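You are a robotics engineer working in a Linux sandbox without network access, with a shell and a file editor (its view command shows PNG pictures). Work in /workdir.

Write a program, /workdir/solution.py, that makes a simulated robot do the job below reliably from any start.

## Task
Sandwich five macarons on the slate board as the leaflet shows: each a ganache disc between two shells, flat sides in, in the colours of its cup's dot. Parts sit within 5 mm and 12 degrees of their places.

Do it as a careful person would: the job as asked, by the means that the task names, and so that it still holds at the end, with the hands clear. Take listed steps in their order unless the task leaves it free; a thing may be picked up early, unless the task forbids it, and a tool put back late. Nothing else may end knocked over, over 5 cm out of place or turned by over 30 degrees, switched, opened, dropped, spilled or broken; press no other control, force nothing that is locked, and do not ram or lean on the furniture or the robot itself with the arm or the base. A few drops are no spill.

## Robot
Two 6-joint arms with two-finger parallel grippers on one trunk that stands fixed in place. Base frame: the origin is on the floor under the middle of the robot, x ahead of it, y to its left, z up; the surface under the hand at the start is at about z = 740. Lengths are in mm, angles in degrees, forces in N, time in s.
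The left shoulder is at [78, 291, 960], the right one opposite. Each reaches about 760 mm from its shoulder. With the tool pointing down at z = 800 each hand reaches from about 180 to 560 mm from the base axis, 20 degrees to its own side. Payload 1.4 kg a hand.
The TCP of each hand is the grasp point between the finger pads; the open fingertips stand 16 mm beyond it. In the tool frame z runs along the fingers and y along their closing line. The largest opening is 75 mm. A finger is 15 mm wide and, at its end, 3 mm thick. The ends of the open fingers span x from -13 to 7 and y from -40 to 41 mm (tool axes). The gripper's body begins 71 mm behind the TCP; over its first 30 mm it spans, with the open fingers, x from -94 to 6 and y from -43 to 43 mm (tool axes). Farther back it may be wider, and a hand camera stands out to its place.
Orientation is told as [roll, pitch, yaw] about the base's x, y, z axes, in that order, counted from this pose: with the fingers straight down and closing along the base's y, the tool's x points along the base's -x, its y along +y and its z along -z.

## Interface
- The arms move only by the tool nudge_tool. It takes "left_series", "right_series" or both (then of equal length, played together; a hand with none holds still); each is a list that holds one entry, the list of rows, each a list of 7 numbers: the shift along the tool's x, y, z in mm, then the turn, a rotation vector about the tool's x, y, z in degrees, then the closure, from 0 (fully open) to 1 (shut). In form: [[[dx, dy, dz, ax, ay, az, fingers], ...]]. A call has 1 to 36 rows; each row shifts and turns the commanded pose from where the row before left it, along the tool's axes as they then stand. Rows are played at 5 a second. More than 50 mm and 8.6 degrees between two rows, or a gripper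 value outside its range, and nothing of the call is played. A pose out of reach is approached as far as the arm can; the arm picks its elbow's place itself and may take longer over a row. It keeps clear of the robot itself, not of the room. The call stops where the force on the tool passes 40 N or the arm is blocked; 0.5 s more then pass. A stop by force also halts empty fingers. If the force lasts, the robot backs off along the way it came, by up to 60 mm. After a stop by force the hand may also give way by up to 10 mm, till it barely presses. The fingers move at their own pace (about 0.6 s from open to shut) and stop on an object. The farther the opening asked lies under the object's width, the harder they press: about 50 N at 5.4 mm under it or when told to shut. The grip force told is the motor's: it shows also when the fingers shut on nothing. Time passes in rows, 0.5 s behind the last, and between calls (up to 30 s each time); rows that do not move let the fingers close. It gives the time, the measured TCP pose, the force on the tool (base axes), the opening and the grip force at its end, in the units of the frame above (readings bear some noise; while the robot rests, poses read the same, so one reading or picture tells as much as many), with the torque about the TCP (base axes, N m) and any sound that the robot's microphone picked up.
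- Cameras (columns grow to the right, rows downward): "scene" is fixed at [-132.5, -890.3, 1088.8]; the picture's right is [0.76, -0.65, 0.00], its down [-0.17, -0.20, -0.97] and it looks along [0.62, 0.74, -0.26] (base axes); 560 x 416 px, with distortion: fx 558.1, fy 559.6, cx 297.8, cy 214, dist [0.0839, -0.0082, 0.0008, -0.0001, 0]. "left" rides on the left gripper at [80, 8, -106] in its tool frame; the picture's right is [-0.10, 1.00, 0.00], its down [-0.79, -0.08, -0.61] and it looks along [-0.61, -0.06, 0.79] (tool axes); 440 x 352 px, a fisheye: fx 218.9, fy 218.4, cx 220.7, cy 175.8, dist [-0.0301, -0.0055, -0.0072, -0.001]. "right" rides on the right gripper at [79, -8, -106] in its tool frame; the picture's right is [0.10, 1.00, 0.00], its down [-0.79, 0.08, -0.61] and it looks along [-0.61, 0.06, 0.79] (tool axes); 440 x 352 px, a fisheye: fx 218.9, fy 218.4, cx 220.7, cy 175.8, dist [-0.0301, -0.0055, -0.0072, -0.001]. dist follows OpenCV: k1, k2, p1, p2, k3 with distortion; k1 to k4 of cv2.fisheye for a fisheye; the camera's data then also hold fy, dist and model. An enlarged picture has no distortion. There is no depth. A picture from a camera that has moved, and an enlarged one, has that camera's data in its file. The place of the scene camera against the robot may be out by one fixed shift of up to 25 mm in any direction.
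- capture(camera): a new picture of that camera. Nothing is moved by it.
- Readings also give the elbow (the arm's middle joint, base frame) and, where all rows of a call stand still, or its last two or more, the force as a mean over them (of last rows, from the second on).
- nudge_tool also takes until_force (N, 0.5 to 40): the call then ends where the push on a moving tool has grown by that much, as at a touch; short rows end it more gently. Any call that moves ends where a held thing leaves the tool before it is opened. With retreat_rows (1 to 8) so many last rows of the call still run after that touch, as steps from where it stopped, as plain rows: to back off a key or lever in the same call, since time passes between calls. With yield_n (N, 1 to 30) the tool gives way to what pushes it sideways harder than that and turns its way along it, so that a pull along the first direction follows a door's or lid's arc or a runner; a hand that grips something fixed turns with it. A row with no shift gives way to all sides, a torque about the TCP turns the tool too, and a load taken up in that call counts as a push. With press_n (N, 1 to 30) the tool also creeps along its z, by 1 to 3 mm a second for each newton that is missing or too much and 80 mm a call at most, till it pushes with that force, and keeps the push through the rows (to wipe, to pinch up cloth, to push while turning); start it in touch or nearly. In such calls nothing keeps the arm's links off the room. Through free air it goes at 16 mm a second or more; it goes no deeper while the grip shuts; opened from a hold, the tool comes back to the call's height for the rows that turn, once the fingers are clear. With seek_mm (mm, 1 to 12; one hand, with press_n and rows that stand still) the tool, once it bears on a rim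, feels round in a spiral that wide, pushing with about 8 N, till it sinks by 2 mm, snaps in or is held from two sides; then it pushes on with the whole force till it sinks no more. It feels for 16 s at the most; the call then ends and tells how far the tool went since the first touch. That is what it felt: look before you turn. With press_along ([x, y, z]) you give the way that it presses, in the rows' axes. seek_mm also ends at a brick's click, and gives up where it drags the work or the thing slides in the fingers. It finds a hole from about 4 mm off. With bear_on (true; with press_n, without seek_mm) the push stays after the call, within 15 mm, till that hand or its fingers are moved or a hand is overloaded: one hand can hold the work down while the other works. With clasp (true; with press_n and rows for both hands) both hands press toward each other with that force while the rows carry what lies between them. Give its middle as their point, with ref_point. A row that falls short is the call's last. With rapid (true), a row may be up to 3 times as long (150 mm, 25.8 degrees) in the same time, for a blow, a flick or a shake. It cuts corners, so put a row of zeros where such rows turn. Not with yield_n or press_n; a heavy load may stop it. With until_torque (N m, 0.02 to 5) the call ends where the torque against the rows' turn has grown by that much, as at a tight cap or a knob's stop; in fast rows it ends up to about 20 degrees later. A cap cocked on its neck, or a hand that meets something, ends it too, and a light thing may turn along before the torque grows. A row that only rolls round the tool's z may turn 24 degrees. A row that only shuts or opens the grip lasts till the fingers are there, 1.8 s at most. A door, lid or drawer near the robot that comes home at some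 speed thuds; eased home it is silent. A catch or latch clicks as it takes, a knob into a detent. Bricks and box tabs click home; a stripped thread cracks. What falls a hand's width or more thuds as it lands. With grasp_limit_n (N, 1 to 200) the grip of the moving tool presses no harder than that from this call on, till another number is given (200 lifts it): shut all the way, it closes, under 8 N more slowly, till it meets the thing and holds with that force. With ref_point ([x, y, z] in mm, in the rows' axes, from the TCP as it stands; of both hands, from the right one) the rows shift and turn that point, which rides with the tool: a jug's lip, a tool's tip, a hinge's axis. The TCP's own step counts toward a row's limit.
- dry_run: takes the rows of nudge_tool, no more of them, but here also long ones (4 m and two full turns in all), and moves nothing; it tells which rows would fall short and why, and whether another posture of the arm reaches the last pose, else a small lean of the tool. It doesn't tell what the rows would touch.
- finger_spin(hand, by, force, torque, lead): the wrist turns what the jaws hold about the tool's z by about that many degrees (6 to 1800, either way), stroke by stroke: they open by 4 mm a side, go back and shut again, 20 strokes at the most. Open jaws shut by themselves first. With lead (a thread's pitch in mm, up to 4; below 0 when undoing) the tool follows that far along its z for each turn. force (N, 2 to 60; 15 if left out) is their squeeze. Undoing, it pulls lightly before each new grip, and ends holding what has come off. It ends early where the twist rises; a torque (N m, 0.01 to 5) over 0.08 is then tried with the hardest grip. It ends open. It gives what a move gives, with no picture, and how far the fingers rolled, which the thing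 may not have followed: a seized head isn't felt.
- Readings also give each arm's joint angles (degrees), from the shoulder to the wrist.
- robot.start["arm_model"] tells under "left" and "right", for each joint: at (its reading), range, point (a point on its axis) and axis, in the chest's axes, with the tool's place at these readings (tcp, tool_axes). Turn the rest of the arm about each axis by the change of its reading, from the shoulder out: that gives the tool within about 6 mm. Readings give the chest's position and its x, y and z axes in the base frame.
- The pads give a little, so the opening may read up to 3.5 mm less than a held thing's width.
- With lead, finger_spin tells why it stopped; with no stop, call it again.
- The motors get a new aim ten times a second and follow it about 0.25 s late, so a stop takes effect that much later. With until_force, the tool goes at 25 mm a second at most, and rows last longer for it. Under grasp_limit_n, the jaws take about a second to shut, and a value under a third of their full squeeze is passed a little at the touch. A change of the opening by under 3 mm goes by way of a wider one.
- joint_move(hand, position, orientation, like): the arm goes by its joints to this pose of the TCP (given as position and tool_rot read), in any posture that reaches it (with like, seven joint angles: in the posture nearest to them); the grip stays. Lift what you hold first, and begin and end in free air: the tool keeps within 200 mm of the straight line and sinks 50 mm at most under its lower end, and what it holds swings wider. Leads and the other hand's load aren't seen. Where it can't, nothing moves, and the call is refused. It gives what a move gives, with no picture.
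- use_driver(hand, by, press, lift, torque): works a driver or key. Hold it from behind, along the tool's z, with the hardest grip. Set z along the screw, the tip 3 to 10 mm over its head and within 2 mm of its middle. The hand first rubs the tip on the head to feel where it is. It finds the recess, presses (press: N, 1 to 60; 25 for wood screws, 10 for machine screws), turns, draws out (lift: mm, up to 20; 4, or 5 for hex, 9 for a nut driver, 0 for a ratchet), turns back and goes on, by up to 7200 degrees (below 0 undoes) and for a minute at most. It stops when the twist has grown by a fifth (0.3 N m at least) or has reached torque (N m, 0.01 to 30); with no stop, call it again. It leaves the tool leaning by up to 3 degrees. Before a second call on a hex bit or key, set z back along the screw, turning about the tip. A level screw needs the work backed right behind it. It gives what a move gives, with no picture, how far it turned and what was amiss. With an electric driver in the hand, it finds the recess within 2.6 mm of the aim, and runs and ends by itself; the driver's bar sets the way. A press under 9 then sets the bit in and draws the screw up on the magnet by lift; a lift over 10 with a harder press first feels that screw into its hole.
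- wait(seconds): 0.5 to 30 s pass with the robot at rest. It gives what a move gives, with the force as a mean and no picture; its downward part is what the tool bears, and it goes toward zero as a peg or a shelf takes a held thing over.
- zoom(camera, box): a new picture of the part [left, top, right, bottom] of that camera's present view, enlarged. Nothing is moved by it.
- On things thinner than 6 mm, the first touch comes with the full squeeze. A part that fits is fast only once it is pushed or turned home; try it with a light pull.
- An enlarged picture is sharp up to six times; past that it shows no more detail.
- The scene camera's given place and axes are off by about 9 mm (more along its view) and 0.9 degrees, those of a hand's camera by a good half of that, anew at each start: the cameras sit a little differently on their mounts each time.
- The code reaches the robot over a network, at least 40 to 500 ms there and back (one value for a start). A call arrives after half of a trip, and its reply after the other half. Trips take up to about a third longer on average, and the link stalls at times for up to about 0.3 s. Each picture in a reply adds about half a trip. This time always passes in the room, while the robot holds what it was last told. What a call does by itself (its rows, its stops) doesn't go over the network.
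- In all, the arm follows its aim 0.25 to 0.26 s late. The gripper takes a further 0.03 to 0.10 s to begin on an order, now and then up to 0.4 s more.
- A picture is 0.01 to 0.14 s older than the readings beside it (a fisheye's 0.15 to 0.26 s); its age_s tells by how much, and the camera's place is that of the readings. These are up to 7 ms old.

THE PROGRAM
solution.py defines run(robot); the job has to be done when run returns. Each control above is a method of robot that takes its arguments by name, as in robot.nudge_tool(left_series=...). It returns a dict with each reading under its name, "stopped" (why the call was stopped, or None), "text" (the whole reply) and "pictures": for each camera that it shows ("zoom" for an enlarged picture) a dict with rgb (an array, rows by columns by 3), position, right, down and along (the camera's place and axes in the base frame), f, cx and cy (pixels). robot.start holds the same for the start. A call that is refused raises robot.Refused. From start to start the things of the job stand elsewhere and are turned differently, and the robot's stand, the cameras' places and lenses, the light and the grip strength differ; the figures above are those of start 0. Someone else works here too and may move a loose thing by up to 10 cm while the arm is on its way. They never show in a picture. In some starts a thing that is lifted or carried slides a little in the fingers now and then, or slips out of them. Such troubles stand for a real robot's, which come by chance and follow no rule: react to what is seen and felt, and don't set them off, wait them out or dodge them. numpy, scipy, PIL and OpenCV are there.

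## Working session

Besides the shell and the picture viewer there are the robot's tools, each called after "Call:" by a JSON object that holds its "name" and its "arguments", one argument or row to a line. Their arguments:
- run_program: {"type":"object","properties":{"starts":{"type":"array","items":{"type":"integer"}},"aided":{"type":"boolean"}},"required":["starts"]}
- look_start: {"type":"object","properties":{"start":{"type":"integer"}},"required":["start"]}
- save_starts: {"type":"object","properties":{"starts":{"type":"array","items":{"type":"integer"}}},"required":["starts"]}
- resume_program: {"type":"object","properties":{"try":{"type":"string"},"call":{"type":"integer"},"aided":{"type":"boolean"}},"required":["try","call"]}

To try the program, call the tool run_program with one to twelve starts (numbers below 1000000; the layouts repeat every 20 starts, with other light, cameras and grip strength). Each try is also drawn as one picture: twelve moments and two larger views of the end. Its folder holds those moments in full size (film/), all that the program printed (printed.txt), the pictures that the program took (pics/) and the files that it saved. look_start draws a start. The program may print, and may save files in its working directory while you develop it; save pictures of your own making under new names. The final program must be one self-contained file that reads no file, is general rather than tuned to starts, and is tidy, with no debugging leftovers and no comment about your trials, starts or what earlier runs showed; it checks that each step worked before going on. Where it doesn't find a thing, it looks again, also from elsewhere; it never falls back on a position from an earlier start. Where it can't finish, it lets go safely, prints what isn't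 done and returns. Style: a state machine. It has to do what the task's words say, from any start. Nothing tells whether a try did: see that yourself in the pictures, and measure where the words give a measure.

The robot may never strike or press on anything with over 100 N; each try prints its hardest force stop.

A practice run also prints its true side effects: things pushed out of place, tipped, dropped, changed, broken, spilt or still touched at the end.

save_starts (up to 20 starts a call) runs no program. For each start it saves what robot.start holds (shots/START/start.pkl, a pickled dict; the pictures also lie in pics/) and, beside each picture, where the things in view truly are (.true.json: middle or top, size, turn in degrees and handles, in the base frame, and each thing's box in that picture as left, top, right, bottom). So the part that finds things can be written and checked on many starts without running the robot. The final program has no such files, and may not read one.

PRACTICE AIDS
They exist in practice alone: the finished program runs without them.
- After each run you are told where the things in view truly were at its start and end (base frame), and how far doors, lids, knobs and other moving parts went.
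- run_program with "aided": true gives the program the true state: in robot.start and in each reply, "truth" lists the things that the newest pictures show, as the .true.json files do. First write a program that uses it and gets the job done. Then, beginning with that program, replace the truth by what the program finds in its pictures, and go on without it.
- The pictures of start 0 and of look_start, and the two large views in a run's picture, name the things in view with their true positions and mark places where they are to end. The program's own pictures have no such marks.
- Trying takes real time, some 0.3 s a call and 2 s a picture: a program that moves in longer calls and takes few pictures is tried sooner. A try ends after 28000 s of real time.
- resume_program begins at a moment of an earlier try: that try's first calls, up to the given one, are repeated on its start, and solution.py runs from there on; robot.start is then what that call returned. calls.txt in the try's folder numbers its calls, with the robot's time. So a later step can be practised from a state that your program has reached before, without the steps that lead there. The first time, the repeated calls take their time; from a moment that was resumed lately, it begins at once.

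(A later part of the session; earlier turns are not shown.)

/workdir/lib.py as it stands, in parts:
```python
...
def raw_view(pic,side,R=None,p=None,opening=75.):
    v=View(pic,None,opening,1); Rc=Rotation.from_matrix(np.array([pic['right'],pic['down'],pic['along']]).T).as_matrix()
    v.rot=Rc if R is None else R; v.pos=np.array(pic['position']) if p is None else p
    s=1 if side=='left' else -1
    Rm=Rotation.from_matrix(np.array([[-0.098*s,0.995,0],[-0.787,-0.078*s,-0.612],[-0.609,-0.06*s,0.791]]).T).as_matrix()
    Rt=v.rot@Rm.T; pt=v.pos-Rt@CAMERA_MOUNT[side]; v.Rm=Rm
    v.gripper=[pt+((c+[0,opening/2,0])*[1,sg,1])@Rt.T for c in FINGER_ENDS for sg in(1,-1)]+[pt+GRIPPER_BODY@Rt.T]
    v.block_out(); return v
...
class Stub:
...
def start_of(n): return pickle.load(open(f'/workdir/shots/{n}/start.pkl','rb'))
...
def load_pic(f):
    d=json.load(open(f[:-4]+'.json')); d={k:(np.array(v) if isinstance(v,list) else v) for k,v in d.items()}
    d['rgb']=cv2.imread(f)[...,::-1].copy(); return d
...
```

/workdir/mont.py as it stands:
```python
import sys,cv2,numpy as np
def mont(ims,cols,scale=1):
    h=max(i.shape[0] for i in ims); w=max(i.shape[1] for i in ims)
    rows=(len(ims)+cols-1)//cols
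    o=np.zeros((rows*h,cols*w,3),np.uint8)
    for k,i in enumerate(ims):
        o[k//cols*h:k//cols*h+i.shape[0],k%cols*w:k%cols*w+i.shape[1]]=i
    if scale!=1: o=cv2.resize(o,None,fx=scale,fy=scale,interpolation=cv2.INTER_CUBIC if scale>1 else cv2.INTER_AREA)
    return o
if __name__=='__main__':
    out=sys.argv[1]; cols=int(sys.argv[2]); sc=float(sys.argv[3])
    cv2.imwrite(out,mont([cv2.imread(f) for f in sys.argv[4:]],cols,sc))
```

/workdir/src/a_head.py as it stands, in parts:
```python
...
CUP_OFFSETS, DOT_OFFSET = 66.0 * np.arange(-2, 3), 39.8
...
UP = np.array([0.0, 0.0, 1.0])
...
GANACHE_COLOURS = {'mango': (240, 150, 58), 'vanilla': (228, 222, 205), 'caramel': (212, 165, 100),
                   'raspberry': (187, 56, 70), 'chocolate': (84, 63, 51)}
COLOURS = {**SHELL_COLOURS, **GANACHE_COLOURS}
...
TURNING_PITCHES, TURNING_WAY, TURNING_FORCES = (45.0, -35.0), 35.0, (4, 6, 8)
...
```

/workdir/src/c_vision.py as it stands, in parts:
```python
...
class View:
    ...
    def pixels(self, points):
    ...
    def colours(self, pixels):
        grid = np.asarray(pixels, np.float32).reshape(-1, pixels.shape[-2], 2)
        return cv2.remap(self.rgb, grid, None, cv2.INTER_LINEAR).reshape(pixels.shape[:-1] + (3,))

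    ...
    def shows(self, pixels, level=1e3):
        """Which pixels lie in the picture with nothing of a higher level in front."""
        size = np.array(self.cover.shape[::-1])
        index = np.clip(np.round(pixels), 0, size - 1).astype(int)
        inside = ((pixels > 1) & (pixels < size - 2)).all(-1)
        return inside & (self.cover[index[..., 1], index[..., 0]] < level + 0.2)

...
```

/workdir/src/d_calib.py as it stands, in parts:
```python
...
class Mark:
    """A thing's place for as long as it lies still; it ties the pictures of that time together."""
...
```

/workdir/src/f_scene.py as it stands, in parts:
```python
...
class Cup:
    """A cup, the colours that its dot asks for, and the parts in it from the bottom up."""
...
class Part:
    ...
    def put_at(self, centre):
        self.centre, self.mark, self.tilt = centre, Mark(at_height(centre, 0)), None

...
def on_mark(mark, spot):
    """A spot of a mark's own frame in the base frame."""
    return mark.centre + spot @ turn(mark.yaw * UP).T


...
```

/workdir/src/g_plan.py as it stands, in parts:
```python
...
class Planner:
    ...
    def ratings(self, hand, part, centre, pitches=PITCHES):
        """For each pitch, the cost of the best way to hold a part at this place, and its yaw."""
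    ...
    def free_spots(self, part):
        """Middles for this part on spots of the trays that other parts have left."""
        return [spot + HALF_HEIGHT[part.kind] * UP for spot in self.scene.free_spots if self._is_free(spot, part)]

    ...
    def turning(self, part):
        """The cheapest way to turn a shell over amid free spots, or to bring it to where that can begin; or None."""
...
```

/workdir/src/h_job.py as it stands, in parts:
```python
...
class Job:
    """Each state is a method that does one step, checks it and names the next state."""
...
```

View /workdir/v/s374.png

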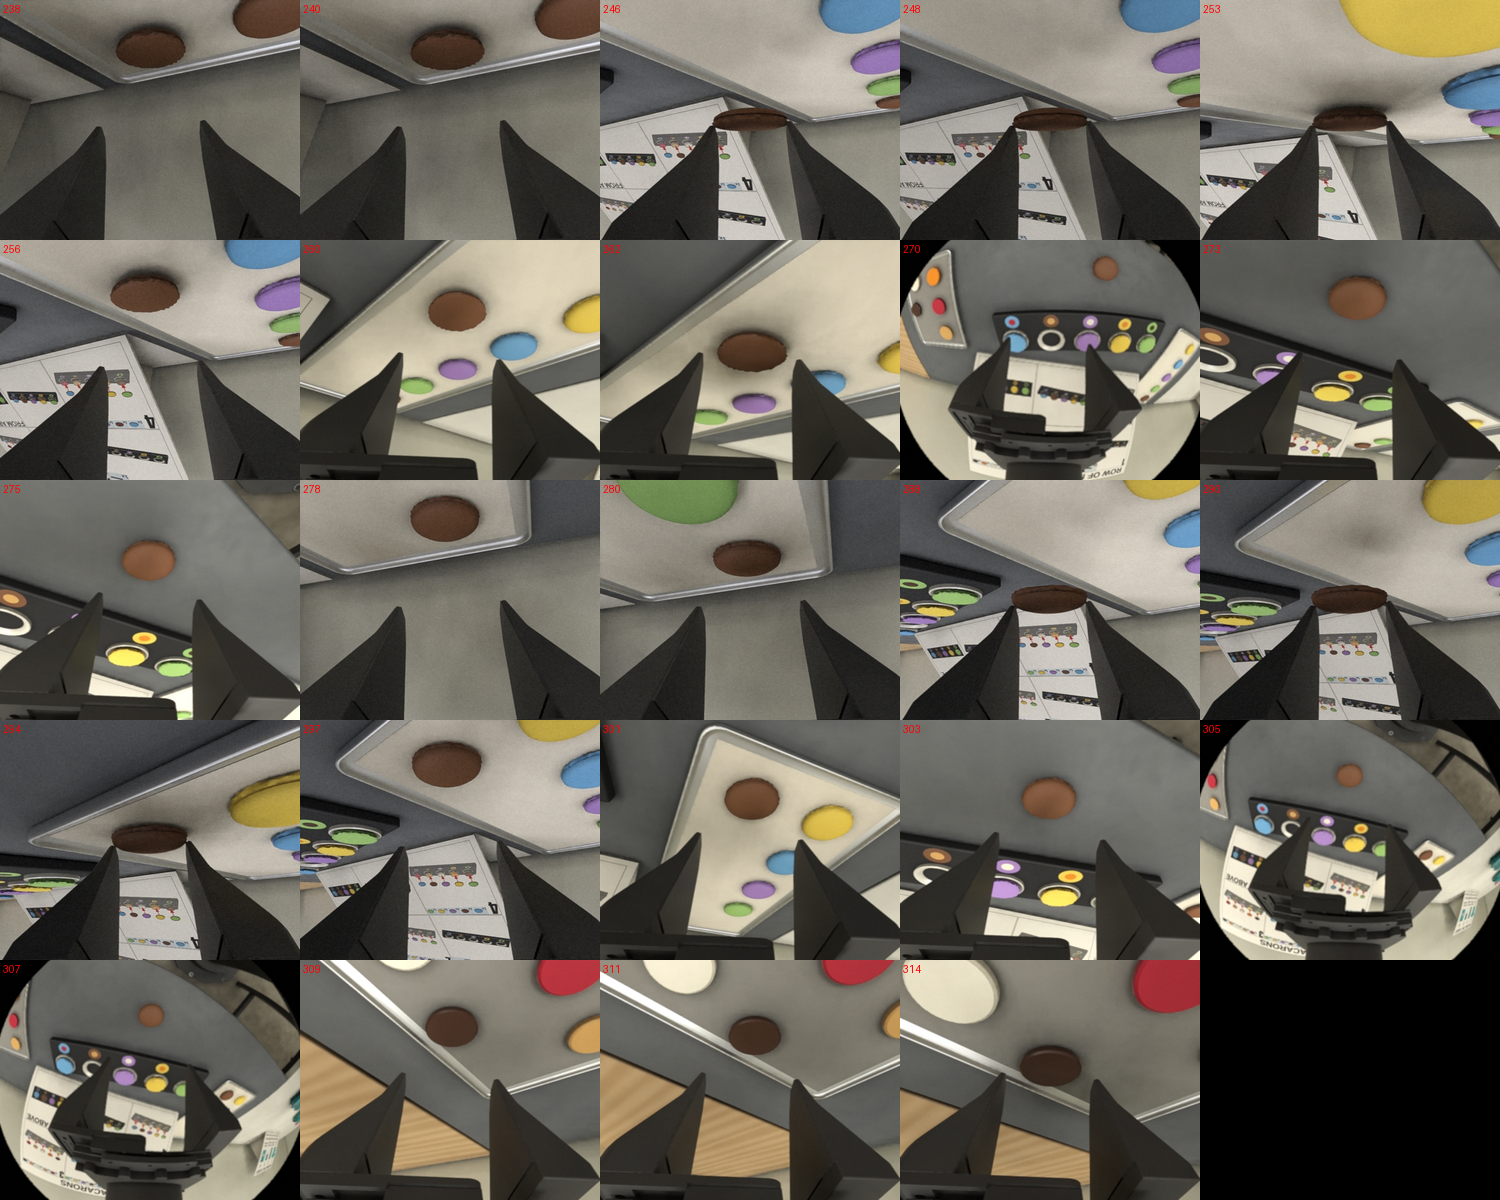

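```bash
cd /workdir && cat x_flip.py; cat > t89.py <<'E'
from lib import *
B={}
for fn in ('m035.txt','m036.txt','m038.txt','m040.txt'):
    for l in open(fn):
        t=l.split(); B[int(t[0])%20]=[float(x) for x in t[1:4]]
ims=[]
for lay in range(20):
    run=[r for r in sorted(glob.glob('runs/0[34][01568]_start3*')) if int(r.split('start')[1])%20==lay][-1]
    fs=[f for f in sorted(glob.glob(run+'/pics/0[0-2]*_right.png')) if not f.endswith('000_right.png')]
    xs,ys=np.arange(560,80,-2.),np.arange(150,-450,-2.)
    plane=np.stack(np.broadcast_arrays(xs[:,None],ys,740.),-1)
    v=raw_view(load_pic(fs[3]),'right'); px=v.pixels(plane)
    im=(v.colours(px)*1.5).clip(0,255).astype(np.uint8)[...,::-1].copy(); im[~v.shows(px)]=0
    bx,by,a=B[lay]; m=Mark(np.array([bx,by,0.]),a)
    for d,c in ((43,(0,255,0)),(103,(0,255,255)),(163,(0,0,255))):
        P=min(([on_mark(m,np.array([o,s*d,0.])) for o in (-100,100)] for s in (1,-1)),key=lambda p:p[0][0])
        cv2.line(im,*[(int((150-p[1])/2),int((560-p[0])/2)) for p in P],c,1)
    cv2.putText(im,str(lay),(3,15),0,0.5,(0,0,255)); ims.append(im)
cv2.imwrite('v/a.png',mont(ims,5))
# the failed situation
job=Job(Stub(start_of(14))); sc=job.scene
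sc.leaflet=Mark(np.array([560.,-190,0]),0.); sc.board=Mark(np.array([464.,-192,0]),-79.)
sc.cups=[Cup(o,s,g) for o,s,g in zip(CUP_OFFSETS,['green','yellow','purple','brown','blue'],['chocolate','mango','vanilla','caramel','raspberry'])]
p=Part('lower',sc.cups[3]); p.put_at(np.array([330.,-202,745])); p.inverted=True; q=Part('upper',sc.cups[3]); q.put_at(np.array([416.,73,749]))
sc.parts=[p,q]; sc.free_spots=[np.array([x,y,744.]) for x,y in ((415,73),(482,74),(548,75),(615,77),(682,78),(681,146))]
print('turning',job.planner.turning(p))
for s in [*job.planner.free_spots(p),np.array([515.,75,749]),np.array([350.,-205,745])]:
    print(s,[job.planner.ratings(h,p,s+15*UP,TURNING_PITCHES[1:])[0][0] for h in job.planner.hands])
E
python3 t89.py
```

```text
# ---- experiment: turning a shell over (development only)
_VAR = [('press', 10, 4), ('ramp', 3, -9), ('ramp', 10, -15), ('press', 3, 2), ('press', 5, 4), ('ramp', 3, -15)]
def _true(part):
    T = min((t for t in TRUTH if t['name'].startswith(part.name + ' shell')), key=lambda t: gap(t['centre'], part.centre), default=None)
    return T and (np.array(T['centre']), T['tilt'])
def _choose(self):
    global GRIP_FORCE
    self.n = getattr(self, 'n', -1) + 1
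    self.tries.clear(); self.planner.failed.clear()
    if self.n >= 26: return State.WIND_UP
    part = next(p for p in self.scene.parts if p.name == 'blue')
    self.m = getattr(self, 'm', -1) + (part.kind == 'lower')
    self.var = _VAR[self.m % 6] if part.kind == 'lower' else ('ramp', 10, -5)
    GRIP_FORCE = self.var[1]
    self.take_turn(self.left)
    self.spot = np.array([self.scene.leaflet.centre[0] - 195, self.scene.board.centre[1] + 175, 745.0])
    self.transfer = Transfer(part, self.left, 45.0, self.spot, 0)
    return State.APPROACH
def _carry(self):
    hand, part = self.hand, self.part
    how, force, amount = self.var; p2 = -35
    yaw = self.planner.best_yaw(hand, part, self.spot + 18 * UP, float(p2))
    def stance(ahead, up):
        return Stance(at_height(self.spot, TABLE_Z + 20.5 + up) + ahead * heading(yaw) - attitude(yaw, p2) @ self.grip, yaw, p2)
    log = []
    def look(tag):
        hand.look(True); log.append((tag, _true(part), hand.opening, hand.support))
    look('up')
    hand.move([stance(-25, 0).at(HOVER_Z + 5)], pace=0.7)
    self.observe(close_up=False)
    hand.move([stance(-25, 12)], pace=0.4)
    self.observe(close_up=False)
    hand.ease_down(stance(-25, 0), (0,)); look('down')
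    if how == 'ramp':
        hand.move([stance(15, amount)], pace=0.15, until_force=STOP_FORCE); look('drag')
    else:
        rot = hand.pose()[1]; step = np.r_[rot.T @ heading(yaw) * 2.5, 0, 0, 0]
        hand._play([np.zeros(6)] * 6 + [step] * 14, press_n=amount, press_along=[float(x) for x in rot.T @ -UP]); look('drag')
    z = hand.pose()[0][2]
    hand.grip(54); self.grip = None; look('open')
    self.rise(); hand.move([Stance(at_height(self.spot, 830), bearing(self.spot - hand.chain.shoulder), 15)]); look('end')
    dbg('  TRIAL', part.kind, self.var, 'yaw', round(yaw), ' '.join('%s:%s' % (t, x and '%d' % x[1]) + '(w%.0f F%.0f)' % (w, f) for t, x, w, f in log), 'z %.0f' % z, 'end', log[-1][1] and (log[-1][1][0] - self.spot) @ turn(yaw * UP))
    if log[-1][1]:
        centre, tilt = log[-1][1]
        part.kind = 'lower' if tilt > 90 else 'upper'
        part.put_at(at_height(centre + self.shift, 745)); part.flat = FLAT_UP[part.kind]
    return State.CHOOSE
_grasp0 = Job.grasp
def _grasp(self):
    self.shift = self.part.centre - _true(self.part)[0]
    return _grasp0(self)
Job.choose, Job.carry, Job.grasp = _choose, _carry, _grasp
Scene.is_upside_down = lambda s, p: False
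Scene.look_alike = lambda s, p: None
Job.report = lambda s: None
turning None
[482.  74. 749.] [np.float64(inf), np.float64(inf)]
[548.  75. 749.] [np.float64(inf), np.float64(inf)]
[615.  77. 749.] [np.float64(inf), np.float64(inf)]
[682.  78. 749.] [np.float64(inf), np.float64(inf)]
[681. 146. 749.] [np.float64(inf), np.float64(inf)]
[515.  75. 749.] [np.float64(inf), np.float64(inf)]
[ 350. -205.  745.] [np.float64(23.83828582873768), np.float64(inf)]
```

View /workdir/v/a.png

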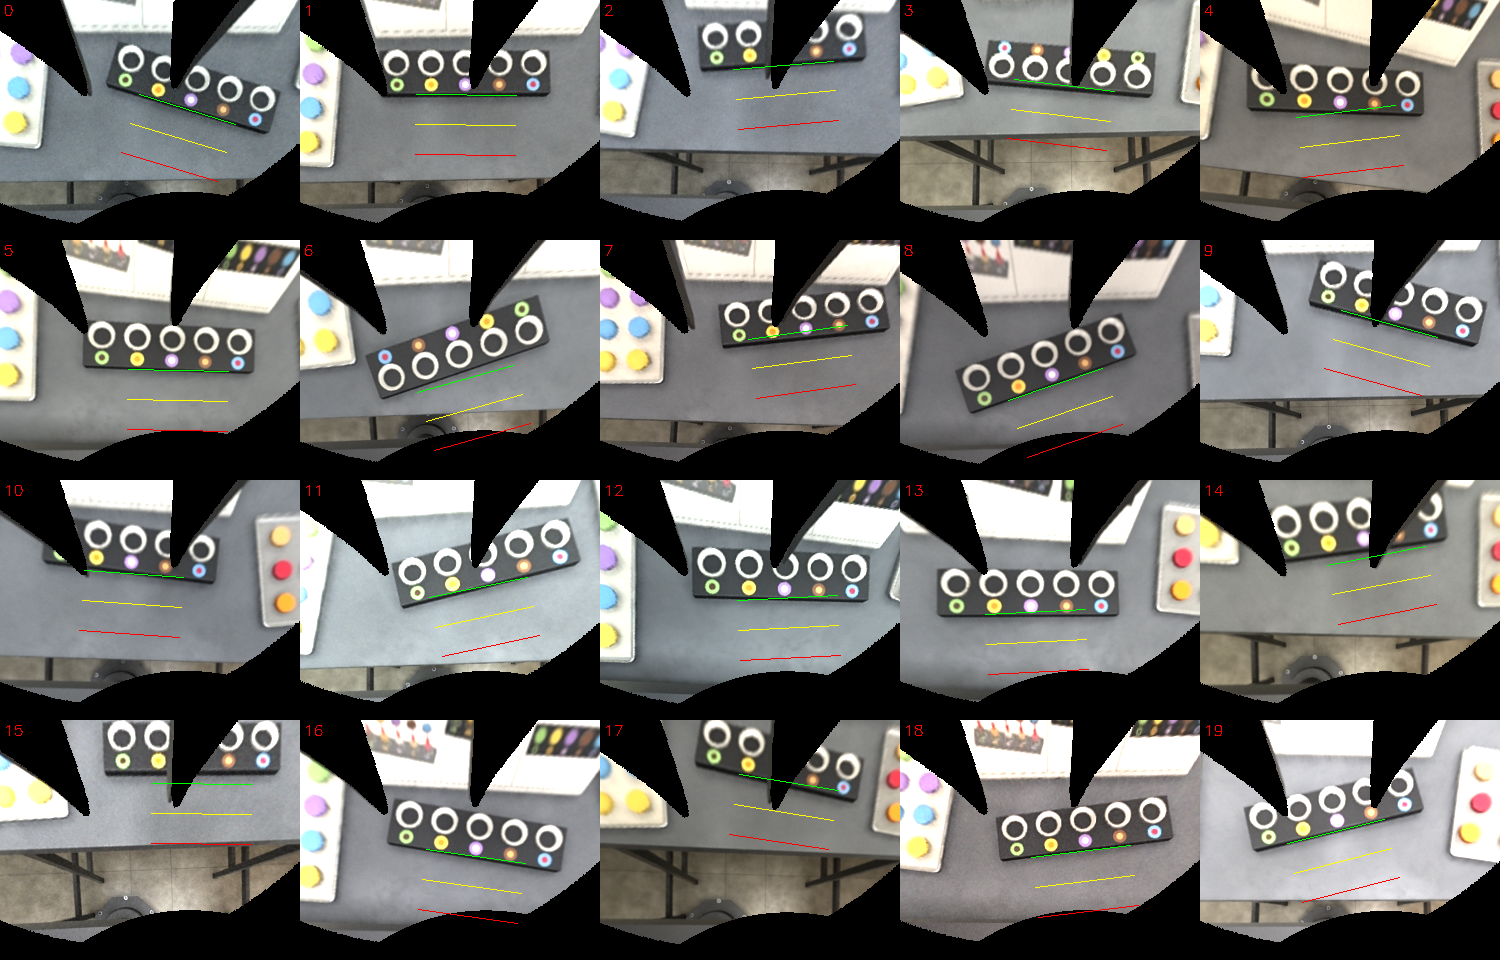

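```bash
cd /workdir && ls src && wc -l src/* solution.py && cmp solution.py old/final_4.py && echo same && cat src/g_plan.py
```

```text
a_head.py
b_geom.py
c_vision.py
d_calib.py
e_hand.py
f_scene.py
g_plan.py
h_job.py
   127 src/a_head.py
   102 src/b_geom.py
   415 src/c_vision.py
   135 src/d_calib.py
   140 src/e_hand.py
   478 src/f_scene.py
   209 src/g_plan.py
   506 src/h_job.py
  2094 solution.py
  4206 total
same


# ------------------------------------------------------------------ planning

def grasp_tip(kind, centre, yaw, pitch):
    """Where the fingertips go to hold a part by its widest line (also for stacks of angles)."""
    ahead = np.asarray(5.5 - 0.11 * pitch)[..., None] * heading(yaw)
    return centre - ahead + (TIP_HEIGHT[kind] - HALF_HEIGHT[kind]) * UP


def viewing_height(pitch):
    """The least height over its goal at which the hand's camera still looks down on it."""
    return max(10.0, 2.4 * (pitch - 25))


@dataclass
class Transfer:
    """One part's way in one hand: to its cup, or to a free spot from where the other hand goes on."""
    part: Part
    hand: Hand
    pitch: float
    spot: np.ndarray
    cost: float
    turn_over: bool = False


class Planner:
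    """Chooses hands, stances and ways that are in reach and clear of everything."""

    def __init__(self, scene, hands):
        self.scene, self.hands = scene, hands
        self.free_up_to = 0.0
        self.failed = []        # (hand, stance) that could not be reached

    def _wall(self):
        """The wall stands somewhere behind the leaflet and behind every place where a part has lain."""
        self.free_up_to = max(self.free_up_to, self.scene.leaflet.centre[0] + 160,
                              *(part.centre[0] + 75 for part in self.scene.known_parts()))
        return self.free_up_to

    @staticmethod
    def _room_to_body(hand, q, balls):
        """The hand's room to the stand, the shoulder and the upper arm, as the robot reckons it from its readings."""
        tcp, rot, joints, _ = hand.chain.forward(q)
        centres = tcp[:, None] + balls[:, :3] @ flip(rot)
        shoulder, elbow = joints[:, 1:2], joints[:, 2:3]
        arm = [line_distance(centres, shoulder, end) - ARM_RADIUS for end in (elbow, shoulder - 150 * UP)]
        return np.min(np.min([box_distance(centres, *PLATFORM) + 5, *arm], 0) - balls[:, 3], 1)

    def _room(self, hand, tips, rots, opening, carried):
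        """For a stack of poses: the arm's room (below 0 if out of reach), the fingers' room and the elbow's bend."""
        q, short = hand.chain.inverse(*hand.model.readings_for(tips, rots, 1), margin=4)
        elbow, *wrist = np.moveaxis(hand.chain.forward(q + hand.model.flaws[:6])[2], 1, 0)[2:]
        arm = np.stack([(elbow + wrist[0]) / 2, *wrist], 1) + hand.model.flaws[9:12]
        fingers = FINGER_BALLS + [0, opening / 2, 0, 0]
        balls = np.vstack([fingers, fingers * [1, -1, 1, 1], BODY_BALLS])
        centres = np.concatenate([tips[:, None] + (balls[:, :3] - FINGERTIP) @ flip(rots), arm], 1)
        radii = np.r_[balls[:, 3], [ARM_RADIUS] * 4]

        leaflet = self.scene.leaflet
        slanted = (centres - at_height(leaflet.centre, TABLE_Z)) @ turn(leaflet.yaw * UP) @ turn([0, LEAFLET_LEAN, 0])
        other = next(h for h in self.hands if h is not hand)
        parked = other.chain.forward(other.park_angles)
        parked = np.vstack([parked[0], parked[2], (parked[2][1] + parked[2][2]) / 2])
        room = np.min([
            box_distance(slanted, [0, -LEAFLET_HALF_WIDTH, 0], [150, LEAFLET_HALF_WIDTH, LEAFLET_LENGTH]) - 10,
            box_distance(centres, *PLATFORM),
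            self._wall() - centres[..., 0],
            np.linalg.norm(centres[..., None, :] - parked, axis=-1).min(-1) - 70,
            np.where(radii > 10, centres[..., 2] - RIM_Z + 5, 99)], 0) - radii
        room = np.min([room.min(1), self._room_to_body(hand, q, balls),
                       np.where(short < 1, q[:, 2] - LEAST_ELBOW, -short)], 0)

        parts = [part for part in self.scene.known_parts()
                 if part is not carried and not (carried and part.placed and part.cup is carried.cup)]
        among = [np.maximum(np.linalg.norm((centres - part.centre)[..., :2], axis=-1) - DIAMETER[part.kind] / 2,
                            centres[..., 2] - part.centre[2] - HALF_HEIGHT[part.kind]) - radii for part in parts]
        return room, np.min([*among, self.scene.slate_distance(centres) - radii], (0, 2)), q[:, 2]

    def ratings(self, hand, part, centre, pitches=PITCHES):
        """For each pitch, the cost of the best way to hold a part at this place, and its yaw."""
        turns = np.arange(-75.0, 76, 15)
        pitch, yaw = np.meshgrid(pitches, bearing(centre - hand.chain.shoulder) + turns, indexing='ij')
        tips, rots = grasp_tip(part.shape, centre, yaw.ravel(), pitch.ravel()), attitude(yaw.ravel(), pitch.ravel())
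        opening = DIAMETER[part.kind] + OPEN_BY
        room, among, bend = self._room(hand, tips, rots, opening, part)
        ledge = np.minimum(*(self.scene.ledge_distance(tips + rots @ [-5, way * opening / 2, 0]) for way in (1, -1)))
        cost = (np.maximum(1 - room / 25, 0) ** 2 * 3 + np.maximum(1 - among / 6, 0) ** 2 * 4
                + np.maximum(LEDGE_ROOM - ledge, 0) + np.maximum(STEADY_ELBOW + 5 - bend, 0) ** 2 / 12)
        if part.leans and centre is part.centre:
            cost = cost + (8 * rots[:, :, 1] @ turn(part.tilt)[:, 2]) ** 2      # close along its level width
            among = among + LEANING_DOUBT
        cost = np.where((room > 0) & (among > 0), cost, np.inf).reshape(pitch.shape)
        cost = cost + ((pitch - 15) / 12) ** 2 + (turns / 45) ** 2
        for stance in (stance for other, stance in self.failed if other is hand and gap(stance.tip, centre) < 25):
            cost = cost + 4 * ((np.abs(yaw - stance.yaw) < 20) & (np.abs(pitch - stance.pitch) < 8))
        return cost.min(1), yaw[0, cost.argmin(1)]

    def best_yaw(self, hand, part, centre, pitch):
        costs, yaws = self.ratings(hand, part, centre, [pitch])
        return yaws[0] if np.isfinite(costs[0]) else None

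    def can_take(self, part):
        return any(np.isfinite(self.ratings(hand, part, part.centre)[0]).any() for hand in self.hands)

    def _is_free(self, spot, part):
        return all(gap(spot, other.centre) > 48 for other in self.scene.known_parts() if other is not part)

    def free_spots(self, part):
        """Middles for this part on spots of the trays that other parts have left."""
        return [spot + HALF_HEIGHT[part.kind] * UP for spot in self.scene.free_spots if self._is_free(spot, part)]

    def resting_spot(self, hand, part, pitch):
        """The free spot where this hand can best lay down the part that it holds, or None."""
        rated = [(self.ratings(hand, part, spot, [pitch])[0][0] + gap(spot, part.centre) / 200, spot)
                 for spot in self.free_spots(part)]
        cost, spot = min(rated, key=lambda pair: pair[0], default=(np.inf, None))
        return spot if np.isfinite(cost) else None

    def transfer(self, part, aside=False):
        """The cheapest first leg of a part's way to its cup, or None.  If aside, it leads to a free spot."""
        picks = {hand: self.ratings(hand, part, part.centre)[0] for hand in self.hands}
        flat_view = np.maximum(PITCHES - 25, 0) / 1.8
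        places = {hand: self.ratings(hand, part, self.scene.place_of(part))[0] + flat_view for hand in self.hands}
        options = [(hand, None, picks[hand] + places[hand] + (np.inf if aside else 0)) for hand in self.hands]
        if min(costs.min() for _, _, costs in options) > RELAY_COST:
            for spot in self.free_spots(part):
                stops = {hand: self.ratings(hand, part, spot)[0] for hand in self.hands}
                options += [(first, spot, picks[first] + stops[first] + RELAY_COST + np.min(stops[last] + places[last]))
                            for first, last in itertools.product(self.hands, repeat=2) if gap(spot, part.centre) > 20]
        hand, spot, costs = min(options, key=lambda option: option[2].min())
        return Transfer(part, hand, PITCHES[costs.argmin()], spot, costs.min()) if np.isfinite(costs.min()) else None

    def turning(self, part):
        """The cheapest way to turn a shell over amid free spots, or to bring it to where that can begin; or None."""
        spots = self.free_spots(part)
        if not spots:
            return None
        inner = [np.mean([other for other in spots if gap(other, spot) < 110], 0) for spot in spots]
        floors = [middle if self._is_free(middle, part) else spot for middle, spot in zip(inner, spots)]
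        others = [other.centre for other in self.scene.known_parts() if other is not part]
        crowds = np.array([sum(gap(floor, centre) < 100 for centre in others) for floor in floors])
        turns = {hand: 3 * crowds + [self.ratings(hand, part, floor + 15 * UP, TURNING_PITCHES[1:])[0][0]
                                     for floor in floors] for hand in self.hands}

        def cost_from(centre, hand):
            return self.ratings(hand, part, centre, TURNING_PITCHES[:1])[0][0] + turns[hand].min()

        options = [Transfer(part, hand, TURNING_PITCHES[0], floors[turns[hand].argmin()], cost_from(part.centre, hand),
                            turn_over=True) for hand in self.hands]
        picks = {hand: self.ratings(hand, part, part.centre)[0] + RELAY_COST for hand in self.hands}
        for spot in (spot for spot in spots if gap(spot, part.centre) > 20):
            onward = min(cost_from(spot, hand) for hand in self.hands)
            for hand in self.hands:
                costs = picks[hand] + self.ratings(hand, part, spot)[0] + onward
                options.append(Transfer(part, hand, PITCHES[costs.argmin()], spot, costs.min()))
        best = min(options, key=lambda option: option.cost)
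        return best if np.isfinite(best.cost) else None

    def lookouts(self, place, first):
        """Hands and stances from which to look for something: round its last place first, then everywhere."""
        spots = [at_height(place, HOVER_Z + 50) + [x, y, 0] for x, y in NEARBY_LOOKS]
        spots += [np.array([x, y, HOVER_Z + 70]) + self.scene.leaflet.centre for x, y in TABLE_LOOKS]
        for spot in spots:
            for hand in sorted(self.hands, key=lambda hand: hand is not first):
                yaw, pitch = np.reshape(np.meshgrid([0.0, -30, 30, -60, 60], [10.0, 0, 25]), (2, -1))
                yaw = yaw + bearing(spot - hand.chain.shoulder)
                room, _, bend = self._room(hand, np.tile(spot, (len(yaw), 1)), attitude(yaw, pitch), FULL_OPENING, None)
                room = np.minimum(room, bend - STEADY_ELBOW)
                if room.max() > 5:
                    best = np.argmax(np.minimum(room, 20))
                    first = hand
                    yield hand, Stance(spot, yaw[best], pitch[best])
                    break

    def _detours(self, start, goal):
        """Lists of points by way of which the fingertips may go: none, beside the slate, or in front of the leaflet."""
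        detours, board = [[]], self.scene.board
        for margin in (45, 27):
            sides = [[on_mark(board, np.array([np.clip(off_mark(board, end)[0], -190, 190), y, HOVER_Z]))
                      for end in (start, goal)] for y in (SLATE[0][1] - margin, SLATE[1][1] + margin)]
            first, last = min(sides, key=lambda side: side[0][0])
            detours += [[first], [last], [first, last]]
        x = max(self.scene.leaflet.centre[0] - 140, 315)
        return detours + [[np.array([x, start[1] + share * (goal[1] - start[1]), z]) for share in shares]
                          for z in (HOVER_Z, HOVER_Z + 70)
                          for shares in ([0.5], [0.25], [0.75], [0], [1], [0.25, 0.75], [0, 1])]

    def route(self, hand, goal, carried):
        """Stances that lead to a goal with room to spare, or else with the most room; None if there is none.

        Short ways come first; with a part in the fingers, those that keep beside the work."""
        start, share, routes = hand.stance(), np.linspace(0, 1, 14)[:, None], []
        for detour in self._detours(start.tip, goal.tip):
            stances = [Stance(tip, 0.7 * bearing(tip - hand.chain.shoulder), 12.0) for tip in detour] + [goal]
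            stops = np.array([[*s.tip, s.yaw, s.pitch] for s in [start, *stances]])
            path = np.vstack([p + (q - p) * share for p, q in zip(stops, stops[1:])])
            steps = np.linalg.norm(np.diff(path[:, :3], axis=0), axis=1)
            above_work = steps @ self.scene.is_above_work(path[1:, :3], carried) if hand.closure == 1 else 0
            routes.append((steps.sum() + 40 * len(detour) + 5 * above_work, stances, path))
        best, most = None, -4.0
        for _, stances, path in sorted(routes, key=lambda route: route[0]):
            room, among, _ = self._room(hand, path[:, :3], attitude(path[:, 3], path[:, 4]), hand.opening, carried)
            room = np.minimum(room, 2 * among)
            if room.min() > min(25, room[0] - 2, room[-1] - 2):
                return stances
            if room.min() > most:
                best, most = stances, room.min()
        return best
```

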